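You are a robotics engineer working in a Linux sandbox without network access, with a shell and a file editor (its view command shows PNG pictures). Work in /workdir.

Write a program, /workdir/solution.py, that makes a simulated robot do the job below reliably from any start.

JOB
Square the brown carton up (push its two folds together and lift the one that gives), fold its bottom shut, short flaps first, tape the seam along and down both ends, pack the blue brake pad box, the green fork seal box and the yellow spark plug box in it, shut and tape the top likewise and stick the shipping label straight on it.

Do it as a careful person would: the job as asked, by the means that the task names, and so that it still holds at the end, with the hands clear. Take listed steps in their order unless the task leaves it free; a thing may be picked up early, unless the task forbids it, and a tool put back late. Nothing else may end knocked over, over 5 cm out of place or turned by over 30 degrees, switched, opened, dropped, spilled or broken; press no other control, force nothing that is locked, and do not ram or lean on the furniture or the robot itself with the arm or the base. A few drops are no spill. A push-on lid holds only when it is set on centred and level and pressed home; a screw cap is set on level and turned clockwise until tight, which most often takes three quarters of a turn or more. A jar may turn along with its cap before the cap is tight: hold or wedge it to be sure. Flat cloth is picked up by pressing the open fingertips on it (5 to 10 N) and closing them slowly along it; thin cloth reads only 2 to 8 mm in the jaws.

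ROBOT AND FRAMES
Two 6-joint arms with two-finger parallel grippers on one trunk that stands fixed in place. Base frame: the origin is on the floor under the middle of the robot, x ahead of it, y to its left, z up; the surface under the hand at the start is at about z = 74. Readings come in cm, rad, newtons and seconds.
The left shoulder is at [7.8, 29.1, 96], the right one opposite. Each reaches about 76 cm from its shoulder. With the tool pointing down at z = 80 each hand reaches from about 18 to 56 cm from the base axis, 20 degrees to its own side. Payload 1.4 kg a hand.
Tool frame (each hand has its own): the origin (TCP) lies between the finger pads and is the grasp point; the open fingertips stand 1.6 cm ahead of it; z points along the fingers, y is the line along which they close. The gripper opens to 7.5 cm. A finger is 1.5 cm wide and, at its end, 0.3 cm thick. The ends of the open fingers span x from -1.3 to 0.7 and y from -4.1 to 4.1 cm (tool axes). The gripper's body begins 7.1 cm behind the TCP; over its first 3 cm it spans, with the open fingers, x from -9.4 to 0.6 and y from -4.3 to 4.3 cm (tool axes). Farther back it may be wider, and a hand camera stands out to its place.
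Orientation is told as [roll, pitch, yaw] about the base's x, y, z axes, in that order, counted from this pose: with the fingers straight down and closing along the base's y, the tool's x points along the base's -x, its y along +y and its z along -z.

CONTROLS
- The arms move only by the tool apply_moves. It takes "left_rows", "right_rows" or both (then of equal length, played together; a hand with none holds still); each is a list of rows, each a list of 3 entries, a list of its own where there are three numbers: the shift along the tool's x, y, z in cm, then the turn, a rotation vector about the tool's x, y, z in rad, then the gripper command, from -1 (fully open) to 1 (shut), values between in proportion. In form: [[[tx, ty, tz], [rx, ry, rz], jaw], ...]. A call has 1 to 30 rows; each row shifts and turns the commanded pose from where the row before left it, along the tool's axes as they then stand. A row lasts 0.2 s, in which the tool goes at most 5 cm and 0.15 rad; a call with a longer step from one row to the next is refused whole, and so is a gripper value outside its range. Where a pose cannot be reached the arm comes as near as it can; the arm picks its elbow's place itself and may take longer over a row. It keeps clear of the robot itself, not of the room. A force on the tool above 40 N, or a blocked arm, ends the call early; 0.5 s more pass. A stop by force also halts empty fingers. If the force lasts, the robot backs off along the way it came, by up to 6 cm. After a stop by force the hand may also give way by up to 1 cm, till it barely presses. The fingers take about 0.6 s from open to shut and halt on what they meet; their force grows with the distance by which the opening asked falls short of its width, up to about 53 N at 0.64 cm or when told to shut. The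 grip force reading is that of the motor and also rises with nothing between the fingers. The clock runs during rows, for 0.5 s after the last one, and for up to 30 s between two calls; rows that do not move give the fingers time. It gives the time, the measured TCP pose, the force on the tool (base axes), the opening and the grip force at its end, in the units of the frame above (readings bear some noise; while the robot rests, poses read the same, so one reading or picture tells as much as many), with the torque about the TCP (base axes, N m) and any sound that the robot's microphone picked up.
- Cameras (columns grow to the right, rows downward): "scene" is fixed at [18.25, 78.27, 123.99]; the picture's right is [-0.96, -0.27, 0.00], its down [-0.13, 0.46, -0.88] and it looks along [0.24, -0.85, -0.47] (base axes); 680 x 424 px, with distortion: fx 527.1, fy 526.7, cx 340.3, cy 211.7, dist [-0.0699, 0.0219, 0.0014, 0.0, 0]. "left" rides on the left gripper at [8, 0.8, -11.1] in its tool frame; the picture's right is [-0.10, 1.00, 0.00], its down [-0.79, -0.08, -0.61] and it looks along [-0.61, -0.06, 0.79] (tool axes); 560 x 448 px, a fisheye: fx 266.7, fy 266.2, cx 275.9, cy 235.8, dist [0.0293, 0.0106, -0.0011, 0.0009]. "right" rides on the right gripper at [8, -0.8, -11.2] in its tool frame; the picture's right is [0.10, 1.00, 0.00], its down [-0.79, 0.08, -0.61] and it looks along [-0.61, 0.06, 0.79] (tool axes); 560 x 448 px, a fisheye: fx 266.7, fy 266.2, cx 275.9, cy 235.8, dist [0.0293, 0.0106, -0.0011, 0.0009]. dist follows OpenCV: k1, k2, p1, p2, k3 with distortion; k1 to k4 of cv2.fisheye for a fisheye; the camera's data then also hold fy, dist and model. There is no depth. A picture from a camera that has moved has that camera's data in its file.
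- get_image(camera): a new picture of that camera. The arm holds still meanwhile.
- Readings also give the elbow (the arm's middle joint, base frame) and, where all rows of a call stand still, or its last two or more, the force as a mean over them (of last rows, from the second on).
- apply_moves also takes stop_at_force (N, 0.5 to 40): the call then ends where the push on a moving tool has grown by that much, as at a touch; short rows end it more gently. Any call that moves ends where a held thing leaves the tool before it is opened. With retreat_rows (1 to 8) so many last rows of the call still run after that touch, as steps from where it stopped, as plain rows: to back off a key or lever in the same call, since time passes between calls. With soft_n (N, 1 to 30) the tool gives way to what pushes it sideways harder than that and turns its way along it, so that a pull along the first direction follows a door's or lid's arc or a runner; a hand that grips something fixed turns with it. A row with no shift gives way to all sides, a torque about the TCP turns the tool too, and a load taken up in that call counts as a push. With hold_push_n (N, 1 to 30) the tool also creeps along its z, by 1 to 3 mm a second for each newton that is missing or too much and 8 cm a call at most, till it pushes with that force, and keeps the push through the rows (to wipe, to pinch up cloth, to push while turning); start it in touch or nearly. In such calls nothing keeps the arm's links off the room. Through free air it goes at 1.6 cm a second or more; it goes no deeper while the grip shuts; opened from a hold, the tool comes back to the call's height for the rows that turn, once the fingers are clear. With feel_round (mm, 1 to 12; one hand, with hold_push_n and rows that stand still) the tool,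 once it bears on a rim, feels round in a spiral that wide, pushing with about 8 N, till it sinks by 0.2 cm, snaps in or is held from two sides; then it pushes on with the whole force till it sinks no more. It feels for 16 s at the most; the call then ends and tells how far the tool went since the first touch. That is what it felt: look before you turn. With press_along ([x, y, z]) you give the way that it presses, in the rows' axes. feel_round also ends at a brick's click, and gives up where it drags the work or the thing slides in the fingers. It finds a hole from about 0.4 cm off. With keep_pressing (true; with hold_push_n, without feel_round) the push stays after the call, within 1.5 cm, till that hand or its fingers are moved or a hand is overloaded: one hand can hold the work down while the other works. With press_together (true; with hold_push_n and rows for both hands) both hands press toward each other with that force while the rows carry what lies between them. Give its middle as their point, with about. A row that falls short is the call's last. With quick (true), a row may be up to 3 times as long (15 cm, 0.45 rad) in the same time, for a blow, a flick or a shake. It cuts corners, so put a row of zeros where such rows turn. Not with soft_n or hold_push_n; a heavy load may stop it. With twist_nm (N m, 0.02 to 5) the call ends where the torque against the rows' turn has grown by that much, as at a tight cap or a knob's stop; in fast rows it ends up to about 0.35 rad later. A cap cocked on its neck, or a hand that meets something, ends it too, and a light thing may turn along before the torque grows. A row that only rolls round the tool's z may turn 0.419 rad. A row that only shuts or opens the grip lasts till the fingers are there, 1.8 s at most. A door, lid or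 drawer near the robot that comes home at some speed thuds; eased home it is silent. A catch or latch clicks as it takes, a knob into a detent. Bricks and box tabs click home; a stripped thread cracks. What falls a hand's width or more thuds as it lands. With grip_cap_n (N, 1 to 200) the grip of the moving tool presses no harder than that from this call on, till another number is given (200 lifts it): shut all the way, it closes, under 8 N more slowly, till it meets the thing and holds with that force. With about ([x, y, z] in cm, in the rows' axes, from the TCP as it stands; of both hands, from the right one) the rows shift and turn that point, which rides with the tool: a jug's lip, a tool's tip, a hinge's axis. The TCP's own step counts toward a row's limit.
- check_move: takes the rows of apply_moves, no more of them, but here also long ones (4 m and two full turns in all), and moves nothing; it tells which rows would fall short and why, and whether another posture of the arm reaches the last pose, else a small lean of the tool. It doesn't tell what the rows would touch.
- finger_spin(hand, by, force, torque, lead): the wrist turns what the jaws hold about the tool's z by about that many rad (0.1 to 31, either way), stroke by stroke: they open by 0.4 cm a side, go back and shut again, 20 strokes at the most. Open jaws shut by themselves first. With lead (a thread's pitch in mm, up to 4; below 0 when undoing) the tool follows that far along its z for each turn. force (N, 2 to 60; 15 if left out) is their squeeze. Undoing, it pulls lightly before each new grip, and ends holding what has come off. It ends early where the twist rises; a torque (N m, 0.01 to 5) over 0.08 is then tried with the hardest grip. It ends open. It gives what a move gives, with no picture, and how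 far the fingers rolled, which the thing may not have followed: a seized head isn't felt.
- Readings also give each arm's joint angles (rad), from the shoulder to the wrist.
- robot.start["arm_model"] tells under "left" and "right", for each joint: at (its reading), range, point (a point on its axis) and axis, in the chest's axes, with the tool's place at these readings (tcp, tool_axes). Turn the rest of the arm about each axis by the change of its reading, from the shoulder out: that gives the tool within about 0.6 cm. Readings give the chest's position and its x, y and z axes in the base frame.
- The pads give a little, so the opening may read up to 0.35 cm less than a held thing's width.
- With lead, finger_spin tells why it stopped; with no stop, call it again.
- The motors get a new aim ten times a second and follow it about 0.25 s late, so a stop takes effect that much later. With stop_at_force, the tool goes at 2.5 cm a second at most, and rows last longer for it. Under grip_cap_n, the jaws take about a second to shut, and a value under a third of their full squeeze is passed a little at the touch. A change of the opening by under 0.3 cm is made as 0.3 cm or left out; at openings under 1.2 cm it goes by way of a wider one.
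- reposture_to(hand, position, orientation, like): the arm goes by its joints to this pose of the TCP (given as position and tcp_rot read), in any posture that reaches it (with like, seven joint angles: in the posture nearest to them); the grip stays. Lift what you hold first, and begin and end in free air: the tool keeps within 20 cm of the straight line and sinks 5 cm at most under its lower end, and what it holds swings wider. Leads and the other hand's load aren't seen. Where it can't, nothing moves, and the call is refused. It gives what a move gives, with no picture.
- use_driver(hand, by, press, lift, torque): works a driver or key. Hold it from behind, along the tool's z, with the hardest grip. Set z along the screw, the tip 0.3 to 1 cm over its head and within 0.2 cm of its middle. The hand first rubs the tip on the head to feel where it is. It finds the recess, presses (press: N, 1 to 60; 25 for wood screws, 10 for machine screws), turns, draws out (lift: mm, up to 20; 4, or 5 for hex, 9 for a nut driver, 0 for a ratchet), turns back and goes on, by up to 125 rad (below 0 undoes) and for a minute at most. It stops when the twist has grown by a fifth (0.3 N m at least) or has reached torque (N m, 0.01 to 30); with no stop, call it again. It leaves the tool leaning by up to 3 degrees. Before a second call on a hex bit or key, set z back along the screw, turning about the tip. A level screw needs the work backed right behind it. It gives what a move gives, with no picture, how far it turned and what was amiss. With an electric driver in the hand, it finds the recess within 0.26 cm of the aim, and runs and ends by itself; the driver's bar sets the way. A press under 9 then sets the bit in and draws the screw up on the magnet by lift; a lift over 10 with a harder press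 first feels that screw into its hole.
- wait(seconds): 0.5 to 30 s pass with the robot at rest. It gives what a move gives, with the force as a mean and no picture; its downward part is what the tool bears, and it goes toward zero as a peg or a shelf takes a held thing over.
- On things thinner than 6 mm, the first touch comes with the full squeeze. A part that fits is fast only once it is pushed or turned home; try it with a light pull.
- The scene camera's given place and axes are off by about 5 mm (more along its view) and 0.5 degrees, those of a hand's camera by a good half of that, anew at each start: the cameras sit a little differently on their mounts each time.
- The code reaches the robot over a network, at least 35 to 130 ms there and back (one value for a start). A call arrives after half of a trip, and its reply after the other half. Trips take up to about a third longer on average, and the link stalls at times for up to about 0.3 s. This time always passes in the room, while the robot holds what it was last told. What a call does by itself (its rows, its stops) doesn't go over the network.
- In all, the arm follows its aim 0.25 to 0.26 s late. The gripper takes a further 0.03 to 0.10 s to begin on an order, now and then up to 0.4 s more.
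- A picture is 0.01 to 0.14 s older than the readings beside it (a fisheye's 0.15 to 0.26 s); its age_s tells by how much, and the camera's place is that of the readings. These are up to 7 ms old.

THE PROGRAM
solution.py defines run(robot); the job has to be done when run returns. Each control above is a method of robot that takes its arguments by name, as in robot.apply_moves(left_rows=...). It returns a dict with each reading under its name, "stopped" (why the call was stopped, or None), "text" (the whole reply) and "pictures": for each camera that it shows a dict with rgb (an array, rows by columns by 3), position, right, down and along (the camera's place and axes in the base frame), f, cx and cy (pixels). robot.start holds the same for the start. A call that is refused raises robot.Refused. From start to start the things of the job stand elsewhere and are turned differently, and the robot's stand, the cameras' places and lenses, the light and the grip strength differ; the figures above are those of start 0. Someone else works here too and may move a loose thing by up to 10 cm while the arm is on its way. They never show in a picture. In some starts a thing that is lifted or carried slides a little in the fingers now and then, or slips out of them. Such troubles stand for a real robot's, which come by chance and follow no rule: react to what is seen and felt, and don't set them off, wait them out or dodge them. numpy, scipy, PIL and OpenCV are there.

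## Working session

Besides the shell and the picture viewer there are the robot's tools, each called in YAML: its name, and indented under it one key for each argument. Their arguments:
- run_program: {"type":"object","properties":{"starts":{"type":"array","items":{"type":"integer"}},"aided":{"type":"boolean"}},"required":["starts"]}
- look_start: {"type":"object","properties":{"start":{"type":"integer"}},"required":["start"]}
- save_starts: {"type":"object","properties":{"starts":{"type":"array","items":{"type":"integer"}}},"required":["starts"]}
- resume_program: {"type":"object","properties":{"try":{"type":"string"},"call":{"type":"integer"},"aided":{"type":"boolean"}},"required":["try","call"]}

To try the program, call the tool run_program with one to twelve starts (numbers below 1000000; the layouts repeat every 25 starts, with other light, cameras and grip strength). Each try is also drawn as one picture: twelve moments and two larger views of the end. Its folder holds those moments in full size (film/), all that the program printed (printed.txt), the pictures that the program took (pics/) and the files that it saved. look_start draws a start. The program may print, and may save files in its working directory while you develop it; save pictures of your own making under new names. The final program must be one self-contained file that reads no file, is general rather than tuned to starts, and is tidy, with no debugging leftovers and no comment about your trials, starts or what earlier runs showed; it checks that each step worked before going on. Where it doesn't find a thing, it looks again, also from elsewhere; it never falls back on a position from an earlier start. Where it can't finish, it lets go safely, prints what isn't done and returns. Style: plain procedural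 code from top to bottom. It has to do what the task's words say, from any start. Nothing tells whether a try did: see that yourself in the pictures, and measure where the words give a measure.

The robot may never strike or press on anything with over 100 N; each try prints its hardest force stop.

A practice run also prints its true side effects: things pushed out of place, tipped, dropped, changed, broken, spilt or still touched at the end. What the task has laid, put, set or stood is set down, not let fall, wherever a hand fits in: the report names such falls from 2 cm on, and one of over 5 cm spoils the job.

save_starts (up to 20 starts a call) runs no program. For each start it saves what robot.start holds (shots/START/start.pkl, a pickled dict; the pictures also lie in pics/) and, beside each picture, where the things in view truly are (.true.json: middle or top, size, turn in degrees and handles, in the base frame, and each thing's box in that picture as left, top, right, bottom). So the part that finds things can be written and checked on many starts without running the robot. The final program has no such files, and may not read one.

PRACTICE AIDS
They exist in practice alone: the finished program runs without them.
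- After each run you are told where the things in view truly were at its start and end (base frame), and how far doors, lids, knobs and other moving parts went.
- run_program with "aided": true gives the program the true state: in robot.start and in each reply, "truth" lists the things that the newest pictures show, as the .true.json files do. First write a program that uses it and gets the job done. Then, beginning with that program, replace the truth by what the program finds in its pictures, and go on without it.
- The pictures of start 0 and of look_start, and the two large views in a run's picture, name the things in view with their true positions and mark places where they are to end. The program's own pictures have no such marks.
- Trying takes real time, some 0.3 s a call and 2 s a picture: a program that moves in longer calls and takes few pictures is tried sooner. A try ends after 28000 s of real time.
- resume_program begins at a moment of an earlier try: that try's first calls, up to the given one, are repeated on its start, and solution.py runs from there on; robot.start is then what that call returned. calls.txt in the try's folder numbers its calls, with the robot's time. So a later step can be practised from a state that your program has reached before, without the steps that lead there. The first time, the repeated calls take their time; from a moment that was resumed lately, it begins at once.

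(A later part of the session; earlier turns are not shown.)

```bash
cd /workdir; sed -n 1055,1272p /tmp/clean.py
```

```text
# ---------------------------------------------------------------- finding the gun, the boxes and the label

# The gun's axes: origin in its roller, x from the handle to the nose, y toward the roll, z along the roller.
GUN = [block((-15.7, -5.1), (0.6, 11.1), (-2.9, 2.9)), block((-6, 1.2), (-1.2, 3.5), (-2.9, 2.9)), block((-29.4, -15), (1.9, 4.5), (-1.6, 1.6))]
HUB, GUN_HIGH = vec(-10.4, 5.85, 2.4), TABLE + 2.9
GUN_RED = [block((-29.3, -16.7), (2.15, 4.25), (-1.35, 1.35))] + [(HUB, rot(EZ, a), vec(3.7, 0.72, 0.05)) for a in np.arange(0, 180, 22.5)]
PLATE = block((-17.7, -5), (1, 7), (2.6, 2.9))
# Each box's hue, sizes and weight.
BOXES = {"blue": (133, vec(9.5, 5.0, 2.8), 1.7), "green": (-151, vec(7.5, 5.6, 2.6), 0.8), "yellow": (-85, vec(9.0, 2.6, 2.6), 0.6)}
TRAY_FLOOR, LABEL_HIGH, LABEL = TABLE + 0.4, TABLE + 7.5, vec(11.4, 7.6)


def refine(cams, fields, blocks, x, z, reaches=(12, 8, 5, 3, 3), step=0.8, hiding=()):
    """x, y and heading of a thing that stands level, and the best share of its outline that a picture shows there."""
    x, shares = fit(lambda x: (carried(upright(*x, z), blocks), cams), x, vec(*x), (1.5, 1.5, 8), fields, reaches, step, hiding)
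    return x, shares.max()


def around(x, y, reach):
    return x - reach, x + reach, y - reach, y + reach


def mirrored(blocks, up):
    """The gun's blocks as it lies: the right way up (1) or overturned (-1)."""
    return carried((np.zeros(3), np.diag([1, up, 1])), blocks)


def fit_gun(cam, x, up, reaches=(12, 8, 5, 3, 3)):
    """Fit the gun's red handle and hub. Overturned, it hides them in part under its side plate."""
    for _ in range(1 if up > 0 else 2):
        plate = [] if up > 0 else carried(upright(*x, GUN_HIGH), mirrored([PLATE], up))
        x, share = refine([cam], [hued(cam, RED, 17)], mirrored(GUN_RED, up), x, GUN_HIGH, reaches, hiding=plate)
    return x, share


def find_gun(cam, zone):
    """x, y and heading of the gun on the bench and which way up it lies, or None."""
    red = hued(cam, RED, 17)
    (x, y, yaw), score = best_match([plan_view([cam], [red], TABLE + 3.8, zone)], lambda a, b: [rectangle(a, b, (13, 3), 1.5)], 9, range(0, 180, 5))

    def showing(x, part):
        px = project(cam, filled([corners(*carried(upright(*x, GUN_HIGH), [part]))], 1.0))
        return (sample(red, px) * sample(cam["free"], px)).sum() / (sample(cam["free"], px).sum() + 1)

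    for up, hub, least in ((1, (HUB, np.eye(3), vec(2, 2, 0)), 0.7), (-1, (HUB * (1, -1.4, 1), np.eye(3), vec(4, 2, 0)), 0.04)):
        both = [vec(*within(upright(x, y, a, 0), 22.8, -3.2 * up, 0)[:2], a) for a in (yaw, yaw - 180)]
        found, share = fit_gun(cam, max(both, key=lambda x: showing(x, hub)), up, (20, 12, 8, 5, 3, 3))
        if share > 0.45 and showing(found, hub) > least and (up > 0 or score > 0.45 and share > 0.55):
            return found, up
    return None


def find_tray(cams, zone):
    """The block that the tray and the boxes in it take up."""
    X, Y, value, seen = plan_view(cams, [hued(cam, ORANGE, 12) for cam in cams], TABLE + 1.2, zone)
    count, parts, stats, _ = cv2.connectedComponentsWithStats(np.uint8(seen & (value > 0.5)))
    if count < 2 or stats[1:, 4].max() < 300:
        return None
    part = parts == 1 + stats[1:, 4].argmax()
    (x, y), size, yaw = cv2.minAreaRect(np.float32(np.column_stack([X[part], Y[part]])))
    return vec(x, y, TABLE + 0.7), rot(EZ, yaw), vec(size[0] / 2 + 0.25, size[1] / 2 + 0.25, 0.7)


def brightness(cam):
    """Each pixel's brightness beside the bench's."""
    light = cam["rgb"][..., 1].astype(np.float32)
    return light / np.percentile(light[(norm(cam["tint"], axis=2) < 0.15) & (cam["free"] > 0) & (light > 90)], 75)


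def unlettered(field):
    return cv2.morphologyEx(np.float32(field), cv2.MORPH_CLOSE, np.ones((5, 5)))


def whiteness(cam):
    return np.clip((unlettered(brightness(cam) * (norm(cam["tint"], axis=2) < 0.25)) - 0.5) / 0.6, 0, 1)


def paint(cam, name):
    return unlettered(hued(cam, BOXES[name][0], 14 if name == "yellow" else 25))


def find_box(cam, name, zone, floor=TRAY_FLOOR):
    """x, y and heading of a box and its sizes as it lies, or None. A third of its top is a white band."""
    own = paint(cam, name)
    white, found = whiteness(cam) * (1 - own), []
    for size in (BOXES[name][1], BOXES[name][1][[0, 2, 1]]):
        views = [plan_view([cam], [field], floor + size[2], zone, 0.25) for field in (own, white)]
        pattern = lambda a, b: [rectangle(a, b - size[1] * middle, size[:2] * (1, part), 0.6) for middle, part in ((1 / 6, 2 / 3), (-1 / 3, 1 / 3))]
        found.append((*best_match(views, pattern, 6, range(0, 360, 5)), size))
    x, score, size = max(found, key=lambda f: f[1])
    x, share = refine([cam], [white], [(-size[1] / 3 * EY, np.eye(3), size * (1 / 2, 1 / 6, 0.004))], x, floor + size[2], (7, 4, 3, 3), 0.4)
    return (x, size) if share > 0.35 and score > 0.4 else None


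def find_label(cams, zone):
    """x, y and heading of the label on its dark feeder (away from the end that overhangs), or None."""
    dark = [np.float32(np.clip((0.75 - brightness(cam)) / 0.12, 0, 1) * (norm(cam["tint"], axis=2) < 0.45)) for cam in cams]
    white = [whiteness(cam) for cam in cams]
    pattern = lambda a, b: [rectangle(a, b, (10.4, 6.6), 0), 1.0 * (rectangle(a, b, (12.4, 8.6), 1.4) < 0) * (a > -2.8)]
    x, score = best_match([plan_view(cams, fields, LABEL_HIGH, zone) for fields in (white, dark)], pattern, 10, range(-60, 61, 4))
    x, share = refine(cams, white, [(np.zeros(3), np.eye(3), vec(*LABEL, 0.02) / 2)], x, LABEL_HIGH, (8, 5, 3, 3), 0.5)
    return x if share > 0.45 and score > 0.2 else None


# ---------------------------------------------------------------- finding the carton

def cardboard(cam):
    """1 where the picture shows the carton or tape."""
    a, b = cv2.GaussianBlur(cam["tint"], (0, 0), 1.0).transpose(2, 0, 1)
    hue, strength = np.degrees(np.arctan2(b, a)), np.hypot(a, b)
    ends = np.minimum(hue + 74, np.interp(strength, (0.45, 0.6), (-36, -46)) - hue)
    return np.float32(np.clip(ends / 8 + 0.5, 0, 1) * np.clip((strength - 0.1) / 0.2, 0, 1))


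def note_carton(place, shape):
    S.place, S.shape, S.room["carton"] = place, shape, panels(place, *shape)


def with_flaps(shape, angles):
    return shape[0], shape[1], tuple(angles.get(k, a) for k, a in enumerate(shape[2]))


def floppy(shape):
    """Is there no folded flap yet to keep the carton square?"""
    return max(*shape[1], *shape[2]) < 45


def sight_lines(cams, middle):
    """Where the pictures show cardboard, the blocks that may hide it, and for each picture some lines of sight near middle:
    their origin, their directions, whether they show cardboard (-1 to 1), and their weight."""
    fields, hiding, views = [cardboard(cam) for cam in cams], [b for name in ("feeder", "gun") for b in S.room.get(name, [])], []
    for cam, field in zip(cams, fields):
        v, u = 9 * np.array(np.nonzero(cam["free"][::9, ::9] > 0.5))
        dirs = rays(cam, np.column_stack([u, v]).astype(float))
        keep = np.isfinite(depth(cam["position"], dirs, [(middle, np.eye(3), vec(30, 34, 16))])) | (norm(cam["position"] - middle) < 45)
        keep &= np.isinf(depth(cam["position"], dirs, hiding))
        views.append((cam["position"], dirs[keep], 2 * field[v, u][keep] - 1, min(1.0, 100 / max(1, np.sum(field[v, u][keep])))))
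    return fields, hiding, views


def covering(views, blocks):
    """For each picture, what the lines of sight that meet the blocks show, weighted."""
    return [weight * values[np.isfinite(depth(origin, dirs, blocks))] for origin, dirs, values, weight in views]


def find_swing(place, pivot):
    """By how much the carton, hanging from a pivot, has swung about its length beyond the pose expected."""
    views = sight_lines([look(name) for name in S.cal], place[0])[2]
    worth = lambda x: sum(v.sum() for v in covering(views, panels(swung(place, pivot, place[1][:, 1], x[0]), x[1], *S.shape[1:])))
    x = vec(0, S.shape[0])
    for i, offsets in ((0, range(-80, 81, 8)), (1, range(-16, 17, 4) if floppy(S.shape) else ()), (0, range(-8, 9, 2))):
        x = max([x] + [x + d * np.eye(2)[i] for d in offsets], key=worth)
    return x[0]


def find_carton(cams, place, shape, loose=(), squares=()):
    """The carton's pose and shape near the expected ones, and how well they fit (1: wholly).
    The upper flaps named in loose may stand at other angles, and the corner at any of the angles in squares."""
    fields, hiding, views = sight_lines(cams, place[0])

    def model(x):
        now = with_flaps((x[3], *shape[1:]), dict(zip(loose, x[4:])))
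        return resting((place[0] + (x[0], x[1], 0), rot(EZ, x[2]) @ place[1]), now), now

    covered = lambda x: covering(views, panels(model(x)[0], *model(x)[1]))
    x = prior = vec(0, 0, 0, shape[0], *(shape[2][k] for k in loose))
    if floppy(shape) and not squares and shape[0] > 45:
        squares = shape[0] + vec(-21, -14, -7, 0, 7, 14, 21)
    worth = lambda x: sum(v.sum() for v in covered(x)) - 0.15 * norm(x[:3] / (1, 1, 3)) - 0.06 * np.abs(x - prior)[4:].sum()
    for size in (4, 2, 1):
        flaps = [(i, [angle - x[i] for angle in (2, 50, 90) if abs(angle - x[i]) > 20]) for i in range(4, len(x))]
        for i, offsets in ((3, np.array(squares) - x[3]), (1, size * np.arange(-3, 4)), (0, size * np.arange(-3, 4)), (2, 2.5 * size * np.arange(-3, 4)), *flaps):
            x = max([x] + [x + d * np.eye(len(x))[i] for d in offsets], key=worth)
        for a, b in itertools.product((-1, 1), repeat=2) if floppy(shape) else ():
            x = max([x] + [np.r_[x[:2], x[2] + a * d, np.clip(x[3] + b * d, 2, 135), x[4:]] for d in (1.5 * size, 3 * size)], key=worth)

    def build(x):
        now, errors = model(x[:len(prior)]), x[len(prior):].reshape(-1, 3)
        return panels(now[0], *now[1]), [dict(cam, position=cam["position"] + e) for cam, e in zip(cams, errors)]

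    start = np.r_[x, np.zeros(3 * len(cams))]
    spread = np.r_[1, 1, 3, 1.5, np.full(len(loose), 6), np.repeat([0.15 if cam["name"] == "scene" else 0.05 for cam in cams], 3)]
    x, shares = fit(build, start, start, spread, fields, (18, 12, 7, 4, 3, 3), hiding=hiding)
    x = x[:len(prior)]
    inside = [np.mean(values > 0) for values in covered(x) if len(values) > 15]
    return *model(x), min(np.sort(shares)[-2:].mean() / 0.7, (np.mean(inside or [0]) - 0.6) / 0.3, 1.0)


def survey(loose=(), squares=()):
    """Look at the carton with the scene's camera and with each free hand, from elsewhere if need be.
    A loose left flap shows in outline only from the right."""
    free = empty_hands()
    for back, high, turned in ((26, 22, 0), (30, 28, 20), (22, 30, -15)):
        for hand in free:
            travel(hand, vantage(hand, corners(*S.room["carton"]), back, high, turned * side_of(hand) + 55 * (hand == "right" and LEFT in loose)), OPEN)
        stay(*HANDS, n=1)
        cams, found = [look(name) for name in S.cal], []
        for askew in (0, 30, -30, 60, -60):
            found.append(find_carton(cams, swung(S.place, S.place[0], EZ, askew), S.shape, loose, squares))
            if found[-1][2] > 0.85:
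                break
        place, shape, quality = max(found, key=lambda f: f[2])
        if quality > 0.6:
            return note_carton(place, shape)
    raise Trouble("the carton was not found")


def confirm(limit=1.0, least=0.0):
    """Look at the carton from where the hands are, and give up the step if it has moved beyond the limit. A shift under least is not noted."""
    place, shape, quality = find_carton([look(name) for name in S.cal], S.place, S.shape)
    moved = norm(place[0] - S.place[0]) + 0.15 * norm(turn_of(place[1] @ S.place[1].T))
    if quality > 0.6 and moved > least:
        note_carton(place, shape)
        if moved > limit:
            raise Trouble("the carton has moved")


# ---------------------------------------------------------------- squaring the carton and turning it over
```

```bash
cd /workdir; sed -n '1583,1762p;2313,2425p' /tmp/clean.py; grep -n "confirm(" /tmp/clean.py | grep -v "confirm()"
```

```text
# ---------------------------------------------------------------- folding the flaps

def hinge(flap):
    """The middle of an upper flap's hinge, and the direction into the carton there."""
    c, A, s = panels(STAND, *S.shape)[3 * flap]
    return c + s[0] * EZ, A[:, 2]


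def carton_with(angles):
    return panels(S.place, *with_flaps(S.shape, angles))


def note_flaps(angles):
    note_carton(S.place, with_flaps(S.shape, angles))


def on_short_flap(flap, r, angle):
    """The place on a short flap at r from its hinge, a little toward the robot from its middle."""
    middle, inward = hinge(flap)
    return middle + r * (inward * sin(angle) + EZ * cos(angle)) - 3 * EX


def straddle(angle):
    return np.interp(angle, (12, 75, 90, 123, 135, 152), (1.5, 7.2, 7.2, 6.4, 3.8, 2.1))


def plan_astride(flap, keys, blocks_at, beside_at=None):
    """The right hand's route, by the angle of a short flap, with one fingertip on that flap and the other outside its wall."""
    inward = hinge(flap)[1]
    left = np.sign(inward[1])

    def pose_at(x, angle):
        lean = np.clip(x[1], np.interp(angle, (60, 123), (-15, 5)), 20)
        R = tool(heading(left * inward) - np.interp(angle, (30, 70), (102, 90)), x[0] + np.interp(angle, (-15, 50), (10, 0)), 0, left * lean)
        tip = on_short_flap(flap, np.interp(angle, (50, 90, 123, 135, 152), (5.8, 5.2, 5.7, 4.5, 3.6)), angle)
        return world(at(tip, R, TIP + left * straddle(angle) / 2 * EY))

    return plan("fold a short flap", "right", pose_at, keys, blocks_at, straddle, [(10, 12)], (12, 8), beside_at)


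def crimp(route, limit):
    """Take a short flap down into the carton and pinch it toward its wall, so that it springs back to about level."""
    for angle in (106, 123, 135, limit):
        move(v=0.6, n=4, right=route(angle), gap=dict(right=straddle(angle)), push=dict(right=-2.3 * EZ), lenient=2)
        if norm(miss("right")) > 2.5 or miss("right")[2] > 1.1:
            raise Trouble("a short flap does not give")
    rest(10)


def uncrimp(route):
    move(n=5, right=route(123), gap=dict(right=straddle(123)), push=dict(right=np.zeros(3)), lenient=2)
    move(v=1, right=route(90), gap=dict(right=straddle(90)), lenient=2)
    move(v=1, right=shifted(route(90), 4 * EZ))


def start_short_flaps(limit=50):
    """Pinch each short flap and bend it in part of the way. Leaning so, they keep the carton from buckling when its ends are pushed."""
    to_work()
    for flap in (LEFT, RIGHT):
        if floppy(S.shape) and S.shape[2][flap] < 20:
            travel("left", PARK["left"])
            x = plan_pinch("right", flap, [carton_with({flap: angle}) for angle in (0, limit, limit * 0.6)], 10, (-3, 3))
            pose_at = lambda angle, up=0.0: on_flap(carton_with({flap: angle}), flap, x, up)
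            approach("right", pose_at(0, 4), 3.5, 6 * EZ)
            confirm()
            pinch_flap("right", pose_at(0), 200)
            play(dict(right=[pose_at(t) for t in np.linspace(0, limit, 20)]), dict(right=np.tile(-3 * EZ, (20, 1))), lenient=2)
            rest(5)
            play(dict(right=[pose_at(t) for t in np.linspace(limit, limit * 0.6, 8)]), dict(right=np.zeros(3)), lenient=1)
            stay("right", gap=dict(right=3.0))
            move(v=1, right=pose_at(limit * 0.6, 4))
            note_flaps({flap: limit * 0.52})


def push_short_flaps(limit, low=125):
    """Push both short flaps over at once, so that the carton is pushed neither away nor askew, and crimp the right one."""
    to_work((LEFT, RIGHT) if max(S.shape[2]) > 30 else ())
    flaps, start, fixed = dict(left=LEFT, right=RIGHT), S.shape[2], surroundings("carton")
    blocks_at = lambda angle: fixed + carton_with({LEFT: np.clip(angle, 0, low), RIGHT: max(angle, 0)})

    def left_pose(x, angle):
        out = EZ * sin(angle) - hinge(LEFT)[1] * cos(angle)
        place = on_short_flap(LEFT, np.interp(angle, (0, 60, 120), (5.4, 6, 5.5)), angle) + out * BOARD / 2
        return world(fingertips(place, out, tool(x[0] - 90, x[1] + np.interp(angle, (0, 60, 128), (82, 55, 38)), x[2])))

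    routes = dict(left=plan("fold a short flap", "left", left_pose, (low, 100, 70, 50, 30, -15), blocks_at, lambda angle: 0,
                            [(0, 0, 0), (0, 0, 70), (0, 0, -70)], (12, 8, 35), lambda angle: None))
    routes["right"] = plan_astride(RIGHT, (limit, 123, 90, 65, 40, -15), blocks_at, lambda angle: figure("left", routes["left"](min(angle, low)), 0))
    bent_to = lambda hand, t: t + start[flaps[hand]] * np.clip(1 - t / low, 0, 1)

    def bend(a, b, *hands):
        forces = {h: 3.0 * (way(*hinge(flaps[h])[1]) * cos(bent_to(h, b)) - EZ * sin(bent_to(h, b))) for h in hands}
        paths = {h: [routes[h](bent_to(h, t)) for t in np.linspace(a, b, int((b - a) / 4) + 2)[1:]] for h in hands}
        play(paths, forces, {h: straddle(bent_to(h, b)) for h in hands if h == "right"}, lenient=1)
        if any(miss(h) @ unit(forces[h]) < -2.5 or norm(miss(h)) > 3.5 for h in hands):
            raise Trouble("a short flap does not give")
        note_flaps({flaps[h]: max(start[flaps[h]], 0.58 * bent_to(h, b)) for h in hands})

    approach("right", routes["right"](bent_to("right", -15)), straddle(bent_to("right", -15)), TIP + 2 * EY)
    approach("left", routes["left"](bent_to("left", -15)), 0)
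    confirm()
    for a, b in itertools.pairwise((-15, 0, 12, 30, 52, 75, 90)):
        bend(a, b, *HANDS)
    bend(90, low, "left")
    crimp(routes["right"], limit)
    play(dict(left=[routes["left"](t) for t in np.linspace(low, 45, 14)[1:]]), dict(left=np.zeros(3)))
    uncrimp(routes["right"])
    note_flaps({RIGHT: 92})
    survey((LEFT, RIGHT))
    if min(S.shape[2][LEFT], S.shape[2][RIGHT]) < 52:
        raise Trouble("a short flap has sprung back")


def crimp_left_flap(limit):
    to_work()
    travel("left", PARK["left"])
    fixed = surroundings("carton")
    route = plan_astride(LEFT, (limit, 123, 90), lambda angle: fixed + carton_with({LEFT: angle}))
    approach("right", shifted(route(90), 4 * EZ), straddle(90), TIP - 3 * EY)
    confirm()
    move(v=0.6, right=route(90), push=dict(right=-2.3 * EZ))
    crimp(route, limit)
    uncrimp(route)
    note_flaps({LEFT: 92})


def crease(flap, limit=84):
    """Pinch a long flap's left end and turn it about its hinge, bearing down on the carton meanwhile."""
    to_work((FAR, NEAR))
    start = S.shape[2][flap]
    if start > 36:
        return

    def pose_at(x, angle, back=0.0):
        middle, inward = hinge(flap)
        return world(swung(at(middle + x[1] * EY + x[2] * EZ, tool(-90, x[0]), back * EZ), middle, np.cross(EZ, inward), angle))

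    fixed, blocks = surroundings("carton"), S.room["carton"]
    c, A, s = blocks[3 * (2 - flap) + 2]

    def judge(x):
        yield min(10.6 - x[1], x[1] - 9.2, 6.7 - x[2], x[2] - 4.0) * 2
        for angle, back in ((limit, 0), (60, 0), (start, 4.5), (start, 0), (40, 0), (47, 4.5)):
            near = fixed + [(c, A, s + (1, 0.4, 0.3))] + (blocks[::3] if angle < 70 else [])
            yield 2 * ease("left", pose_at(x, angle, back), near, 3.0 if back else 0.3, touching=True)

    x = decide("crease a long flap", judge, (76, 9.9, 5.4), (12, 0.4, 0.6), -0.6)
    make_room("left", pose_at(x, start), pose_at(x, limit))
    approach("left", pose_at(x, start, 4.5), 3.5)
    confirm()
    move(v=1, left=pose_at(x, start))
    settle("left")
    if not shut("left", 200, 0.1, 0.8):
        raise Trouble("a long flap is not between the fingers")
    p, R = S.aim["left"]
    S.push["left"] = (np.zeros(3), R.T @ (world((hinge(flap)[0] + x[1] * EY, R))[0] - p))
    stay("left", push=dict(left=bearable("left", (p, R), -6 * EZ, 4.5)))
    for a, b in itertools.pairwise(np.linspace(start, limit, 6)):
        play(dict(left=[pose_at(x, t) for t in np.linspace(a, b, 6)[1:]]), lenient=2)
        if miss("left")[2] > 1.4:
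            break
    rest(8)
    play(dict(left=[pose_at(x, t) for t in np.linspace(b, 47, 8)[1:]]), dict(left=S.push["left"][0] / 2), lenient=1)
    stay("left", push=dict(left=np.zeros(3)))
    stay("left", gap=dict(left=3.0))
    move(v=1, left=pose_at(x, 47, 4.5))
    note_flaps({flap: 46})
    survey(loose=(FAR, NEAR))
    if S.shape[2][flap] < 36:
        raise Trouble("a long flap has sprung back")


def fold_flaps(limit):
    attempt(start_short_flaps)
    attempt(push_short_flaps, limit)
    attempt(crimp_left_flap, limit)
    attempt(crease, NEAR)
    attempt(crease, FAR)


# ---------------------------------------------------------------- the label

PINCH = LABEL[0] / 2 - 1.4      # from the label's middle to the fingertips that hold it
SHEET = [(np.zeros(3), np.eye(3), vec(*LABEL, 0.02) / 2)]


def seek_label():
    """Look for the label till two sightings agree: where it was last seen, or else beyond the tray."""
    last = S.spot.get("label")
    for how in ((12, 20, 0), (14, 22, 30), (16, 24, -30), (12, 26, 0), (16, 24, 50), (10, 18, 15)):
        (x, y), reach = (S.room["tray"][0][0][:2] + (17, -6), 13) if last is None else (last[:2], 9)
        cam = watch("left", corners(block((x - 9, x + 9), (y - reach, y + reach), (LABEL_HIGH, LABEL_HIGH))), *how)
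        found, before = find_label([cam], around(x, y, 13 + reach)), last
        if found is not None and before is not None and norm(found[:2] - before[:2]) < 3 and abs(found[2] - before[2]) < 10:
            S.spot["label"], S.room["feeder"] = found, carried(upright(*found, 0), [block((-3.5, 8.6), (-6, 6), (TABLE, LABEL_HIGH))])
            S.room["label"] = carried(upright(*found, LABEL_HIGH), [block((-5.8, 0), (-3.9, 3.9), (-0.3, 0.1))])
            return
        last = found
    raise Trouble("the label was not found on its feeder")


def pinching(label, by, droop, yaw):
    """The left hand's pose on a label's end: shifted, leaning down along the label, and turned from its length."""
    return at(within(label, *(by - PINCH * EX)), label[1] @ rot(EY, droop) @ tool(yaw, 90, -90), TIP)


def take_label():
    """Pinch the label's overhanging end with the left hand and peel it up off its feeder."""
    travel("right", PARK["right"])
    seek_label()
    label, blocks = upright(*S.spot["label"], LABEL_HIGH), surroundings("label")
    pose_at = lambda x, back, up=0: pinching(label, vec(-back * cos(x[1]), -back * sin(x[1]), up), *x)
    peel = ((1, 1), (2.5, 3), (4, 6), (4, 10), (4, 15))
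    x = decide("take the label", lambda x: (ease("left", pose_at(x, *a), blocks, 3.0, touching=True) for a in ((0, 0), (3.5, 0), *peel[2:])), (14, 0), (4, 14))
    approach("left", pose_at(x, 3.5), 3.0)
    move(v=0.7, left=pose_at(x, 0))
    settle("left")
    if not shut("left", 200, -0.5, 0.3):
        raise Trouble("the fingers do not close on the label")
    S.grip = x[1]
    del S.room["label"]
    carry("left", "label", vec(0, 0, 1.6) + np.array([(a, -b * 0.6, b) for a in (-4, 0, 4) for b in (3, 6, 8.5)]))
    play(dict(left=[goal for a, b in itertools.pairwise(((0, 0), *peel)) for goal in line(pose_at(x, *a), pose_at(x, *b), 5)]))


def label_place():
    """The label's axes where it is to be: on the top, on the near side of the seam, with x toward the right end."""
    return world((vec(-2.8, 0, TOP), rot(EZ, -90)))


def laying(high, back, askew=(0, 0, 0)):
    """The left hand's pose while it lays the label, which it holds this far ahead, to the left and turned."""
    return pinching(label_place(), vec(-back - askew[0], -askew[1], high), 20, S.grip - askew[2])


def sight_label():
    """See with the right hand's camera how the label hangs from the left hand."""
    tip, axes = within(label_place(), -PINCH, 0, 9), label_place()[1]

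    def sheet(x):
        R = axes @ rot(EZ, x[2]) @ rot(EY, x[3])
        return carried((tip + axes @ (x[0], x[1], x[4]) + R @ (PINCH, 0, 0), R), SHEET)

    prior = vec(0, 0, 0, 30, 0)
    cam = watch("right", corners(*sheet(prior)), 4, 16)
    tip = where("left")
    x, shares = fit(lambda x: (sheet(x), [cam]), prior, prior, (0.6, 0.6, 6, 8, 0.3), [whiteness(cam)], (30, 20, 12, 7, 4, 3), 0.5)
    if shares[0] < 0.3:
        carry("left", None)
        raise Trouble("the label is not in the fingers")
    return x[:3]


def stick_label():
    """Lay the label on the top, hold it down with the right hand while the left lets go, and press it on all along."""
    if not S.thing["left"]:
        to_work()
        take_label()
    approach("left", laying(9, 0))
    askew = sight_label()
    confirm(2.5, 0.8)
    blocks, beside = surroundings(), figure("left", laying(0.5, 0, askew), 1.2)
    pose_for = lambda x, along, high=0.0: fingertips(within(label_place(), along, 0, high), EZ, leaning(x), 3.0)
    judge = lambda x: (ease("right", pose_for(x, *a), blocks, 3.0, beside, True) for a in ((4.5, 0), (1, 0), (1, 3)))
    x = decide("press the label on", judge, (0, 0, heading(label_place()[1][:, 0])), (10, 10, 15))
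    pose_at = functools.partial(pose_for, x)
    make_room("left", laying(0.5, 0, askew))
    move(v=1, left=laying(7, -3, askew))
    settle("left")
    play(dict(left=[laying(high, math.sqrt(9.9**2 - high**2) - 10, askew) for high in np.linspace(7, 0.5, 16)[1:]]))
    carry("left", None)
    approach("right", pose_at(4, 3), 3.0)
    for along in (4, 1, -1, -3, -4.8, 2.5, 4.8):
        move(v=1, right=pose_at(along, 1.5))
        move(n=9, right=pose_at(along), push=dict(right=bearable("right", pose_at(along), -8 * EZ)), lenient=2)
        if along == 1:
            stay("right", n=5, push=dict(right=bearable("right", pose_at(along), -14 * EZ)), lenient=2)
            stay("left", gap=dict(left=1.2))
            move(v=0.3, left=laying(0.7, 5, askew))
            lift_left()
        move(v=0.7, n=3, right=pose_at(along, 1.5), push=dict(right=np.zeros(3)))
    move(v=2, right=pose_at(along, 6))


def check_label():
    middle, axes = label_place()
    cam = watch("right", corners(*carried(label_place(), SHEET)), 8, 18)
    x, share = refine([cam], [whiteness(cam)], SHEET, vec(*middle[:2], heading(axes[:, 0])), middle[2], (25, 15, 8, 5, 3, 3), 0.5)
    if share < 0.5 or abs(wrap(x[2] - heading(axes[:, 0]))) > 6:
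        raise Trouble("the label is not seen to lie straight on the top")


# ---------------------------------------------------------------- the job
1262:def confirm(limit=1.0, least=0.0):
2089:    confirm(2.5)
2275:    confirm(2.5)
2393:    confirm(2.5, 0.8)
```

```bash
cd /workdir; sleep 420; cat /tmp/mix1.txt | sed 's/  */ /g; s/\[ /[/g; s/\. / /g; s/\.\]/]/g'
```

```text
1001 flat [47 -16 -2] tray [41 18 24] label [58 14 -6] gun [60 -68 12] 1001 ok 571 cpu 100 []
1000 flat [48 -27 0] tray [42 -2 85] label [59 -7 -4] gun [66 -69 -14] 1000 ok 554 cpu 110 ['decide slide the carton [62.01] -0.12', 'decide lift the right fold [28.92 -1.67] 0.35', 'decide pinch a flap [68.65 -5.15] 0.43', 'plan fold a short flap 0.34 -15:[-2, 16, -12] 30:[-2, 16, -12] 50:[-2, 16, -12] 70:[-2, 16, -12] 100:[-2, 16, -12] 125:[-4, 11, 3]', 'plan fold a short flap 0.15 -15:[16, 10] 40:[16, 2] 65:[16, 2] 90:[13, 4] 123:[11, 5] 152:[11, 5]', 'decide clamp the carton [73.66 68.68 -18.16 16.49] 0.43']
1002 flat [47 -27 -1] tray [40 2 82] label [57 -3 -21] gun [67 -70 -6] 1002 ok 562 cpu 119 ['plan fold a short flap 0.39 -15:[16, 12] 40:[16, 3] 65:[15, 4] 90:[12, 5] 123:[11, 5] 152:[11, 8]']
1003 flat [42 -12 -0] tray [36 25 6] label [54 13 -13] gun [56 -51 9] 1003 ok 573 cpu 111 []
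1005 flat [43 -17 1] tray [37 11 3] label [56 8 13] gun [63 -57 7] 1005 ok 573 cpu 119 []
1004 flat [42 -7 1] tray [36 22 90] label [54 14 -8] gun [59 -48 -20] 1004 ok 577 cpu 135 []
```

```bash
cd /workdir; cat /tmp/mix1.txt | cut -c1-260; ps aux | grep -c "dry.py"
```

```text
1001 flat [ 47. -16.  -2.] tray [41. 18. 24.] label [58. 14. -6.] gun [ 60. -68.  12.] 1001 ok 571 cpu 100 []
1000 flat [ 48. -27.   0.] tray [42. -2. 85.] label [59. -7. -4.] gun [ 66. -69. -14.] 1000 ok 554 cpu 110 ['decide slide the carton [62.01] -0.12', 'decide lift the right fold [28.92 -1.67] 0.35', 'decide pinch a flap [68.65 -5.15] 0.43', 'plan fold a short f
1002 flat [ 47. -27.  -1.] tray [40.  2. 82.] label [ 57.  -3. -21.] gun [ 67. -70.  -6.] 1002 ok 562 cpu 119 ['plan fold a short flap 0.39 -15:[16, 12] 40:[16, 3] 65:[15, 4] 90:[12, 5] 123:[11, 5] 152:[11, 8]']
1003 flat [ 42. -12.  -0.] tray [36. 25.  6.] label [ 54.  13. -13.] gun [ 56. -51.   9.] 1003 ok 573 cpu 111 []
1005 flat [ 43. -17.   1.] tray [37. 11.  3.] label [56.  8. 13.] gun [ 63. -57.   7.] 1005 ok 573 cpu 119 []
1004 flat [42. -7.  1.] tray [36. 22. 90.] label [54. 14. -8.] gun [ 59. -48. -20.] 1004 ok 577 cpu 135 []
6
```

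```bash
cd /workdir; cmp solution.py /tmp/clean.py && echo same; wc solution.py; cat final.py | head -60; sed -n 1,40p solution.py
```

```text
same
  2494  16624 119326 solution.py
"""Build the clean solution.py from src/."""
import ast, glob, re, sys, collections
DEV = {'log', 'th', 'lab', 'keep', 'shot', 'log_reply', 'checkpoint'}
s = open('head.txt').read() + ''.join(open(f).read() for f in sorted(glob.glob('src/[a-y]_*.py')))
s = s.replace('    G = world((np.zeros(3), np.eye(3)))[1]\n', '')
lines = s.split('\n')
nodes = [n for n in ast.walk(ast.parse(s)) if isinstance(n, ast.Expr) and isinstance(n.value, ast.Call) and getattr(n.value.func, 'id', '') in DEV]
for n in sorted(nodes, key=lambda n: (n.lineno, n.col_offset), reverse=True):
    a, b = lines[n.lineno - 1][:n.col_offset], lines[n.end_lineno - 1][n.end_col_offset:]
    new = a.rstrip().rstrip(';') + b if a.strip() else a + b.lstrip('; ')
    lines[n.lineno - 1:n.end_lineno] = [new] if new.strip() else []
s = '\n'.join(lines)
open('solution.py', 'w').write(s)
tree = ast.parse(s)
import builtins
used = collections.Counter(n.id for n in ast.walk(tree) if isinstance(n, ast.Name) and isinstance(n.ctx, ast.Load))
stored = {n.id for n in ast.walk(tree) if isinstance(n, ast.Name) and not isinstance(n.ctx, ast.Load)} | {n.name for n in ast.walk(tree) if isinstance(n, (ast.FunctionDef, ast.ClassDef, ast.ExceptHandler))} \
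    | {n.arg for n in ast.walk(tree) if isinstance(n, ast.arg)} | {(n.asname or n.name).split('.')[0] for n in ast.walk(tree) if isinstance(n, ast.alias)}
print('undefined', [k for k in used if k not in stored and not hasattr(builtins, k)])
print('unused', [k for k in stored if k not in used and k not in ('_', 'run', None)])
for f in [n for n in tree.body if isinstance(n, ast.FunctionDef)]:
    loads = {n.id for n in ast.walk(f) if isinstance(n, ast.Name) and isinstance(n.ctx, ast.Load)}
    un = {n.id for n in ast.walk(f) if isinstance(n, ast.Name) and isinstance(n.ctx, ast.Store)} | {n.arg for n in ast.walk(f) if isinstance(n, ast.arg)}
    if un - loads - {'_'}: print('  unused in', f.name, un - loads - {'_'})
names = collections.Counter(n.name for n in tree.body if isinstance(n, ast.FunctionDef)); print('twice', [k for k, v in names.items() if v > 1])
attrs = collections.Counter(n.attr for n in ast.walk(tree) if isinstance(n, ast.Attribute) and getattr(n.value, 'id', '') == 'S'); print('S', dict(attrs))
print('semicolons', [i + 1 for i, l in enumerate(s.split('\n')) if re.search(r'\); \w', l) and '"""' not in l and '#' not in l])
print(len(s.split('\n')), 'lines; longest', sorted(map(len, s.split('\n')))[-12:], 'over 140:', sum(len(l) > 140 for l in s.split('\n')))
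"""Square up a carton, fold and tape its bottom, pack three boxes in it, fold and tape its top, and label it.

The arms are soft and their readings are off, so the program first calibrates arms and cameras on the flat carton, and aims each joint
past its friction and load. Things are found by fitting block models to the pictures. Each step chooses its hand poses by a search
for room, checks its result by sight, touch or sound, and begins afresh where it has gone wrong. JOB, at the end, lists the steps.
"""
import contextlib
import functools
import itertools
import math
import re

import cv2
import numpy as np
from scipy.spatial.distance import cdist
from scipy.spatial.transform import Rotation

HANDS = ("left", "right")
EX, EY, EZ = np.eye(3)
DOWN = np.diag([-1.0, 1.0, -1.0])
rad, deg, norm = math.radians, math.degrees, np.linalg.norm


class Trouble(Exception):
    """A step cannot be done."""


# ---------------------------------------------------------------- geometry
# Lengths are in cm, angles in degrees (joints: radians). A pose is (point, axes);
# a block is (middle, axes, half sizes).

def vec(*a):
    return np.array(a, float)


def unit(v):
    return np.asarray(v, float) / norm(v, axis=-1, keepdims=True)


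def sin(degrees):
```

```bash
cd /workdir; cat src/y_run.py; cat st.sh; cat lg.sh
```

```text
# ---------------------------------------------------------------- the job

def get_ready():
    """Calibrate, find the things, choose places for the carton, and set the gun down out of its way."""
    flat = S.spot["flat"] = calibrate()
    x, y = flat[:2]
    S.spot["corner"] = vec(x - 15, y - 63, 0)
    note_carton(lying(*flat, 2), (2, STRAIGHT, STRAIGHT))
    S.room["table"] = [block((x - 20, 120), (-130, 80), (60, TABLE))]
    S.room["leaflet"] = [block((x + 23, 120), (y - 35, y + 30), (TABLE, TABLE + 24))]
    S.room["unseen"] = [block((x - 20, 120), (-130, 80), (TABLE, TABLE + 8))]
    attempt(seek_tray, x - 2, y + 30)
    attempt(seek_label)
    attempt(seek_gun, x + 3, y - 39)
    del S.room["unseen"]
    room = fold_room(upright(*flat, TABLE))
    if room < FOLD_ROOM:
        flat = S.spot["flat"] = flat - (0, FOLD_ROOM + 2 - room, 0)
    S.spot["work"], S.spot["turning"] = free_place(max(46, x - 5), -23, 125, 18), free_place(max(44, x - 7), -18, 92, 25)
    S.spot["rest"] = gun_rest(flat); log('spots', *[f'{k} {S.spot[k].round()}' for k in ('work', 'turning', 'gun', 'rest')])
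    attempt(move_gun, S.spot["rest"], tries=6)


def turn_upright():
    attempt(tip_over, 0)
    stand_up()


def label_carton():
    attempt(stick_label)
    check_label()


def tidy_up():
    """Set down a box that is still held, put the gun back and draw the hands clear."""
    for hand in HANDS:
        if S.thing[hand] in BOXES:
            attempt(hand_on, hand, S.thing[hand])
    if "home" in S.spot:
        travel("left", PARK["left"])
        attempt(move_gun, S.spot["home"], tries=6)
    for hand in HANDS:
        attempt(travel, hand, PARK[hand])


JOB = [("find the things", get_ready),
       ("square the carton up", lambda: attempt(square_up, itertools.cycle((1.0, 0.7, 1.3)), tries=6)),
       ("stand it on its top", stand_up),
       ("fold its bottom shut", lambda: fold_flaps(152)),
       ("tape its bottom", lambda: attempt(tape, 5.8, tries=6)),
       ("turn it upright", turn_upright),
       *((f"pack the {name} box", functools.partial(attempt, pack, name, tries=9)) for name in BOXES),
       ("fold its top shut", lambda: fold_flaps(148)),
       ("tape its top", lambda: attempt(tape, 4.9, tries=6)),
       ("stick the label on", label_carton)]


def run(robot):
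    begin(robot)
    for k, (_, step) in enumerate(JOB):
        try:
            step()
        except (Trouble, robot.Refused) as trouble:
            print(f"Stopped, as {trouble}. Not done:", ", ".join(what for what, _ in JOB[k:]))
            let_go()
            break
    try:
        tidy_up()
    except (Trouble, robot.Refused) as trouble:
        print(f"Stopped, as {trouble}. Not done: put the tape gun back and draw the hands clear")
#!/bin/bash
# st.sh RUN : stages and troubles of each try
for d in runs/$1_*; do echo -n "${d#*_start}: "; grep "TROUBLE\|FAILED\|checkpoint" $d/log.txt | sed 's/checkpoint //; s/ call [0-9]*//; s/TROUBLE /!/; s/; the commanded.*//; s/a move was stopped in //' | cut -c1-75 | tr '\n' ';'; echo; done
#!/bin/bash
# lg.sh run [from-pattern] [lines]
f=$(ls -d runs/$1* | head -1)/log.txt
if [ -n "$2" ]; then sed -n "/$2/,\$p" $f; else cat $f; fi | sed 's/  */ /g; s/\[ /[/g; s/ \]/]/g' | cut -c1-${W:-190} | head -${3:-70}
```

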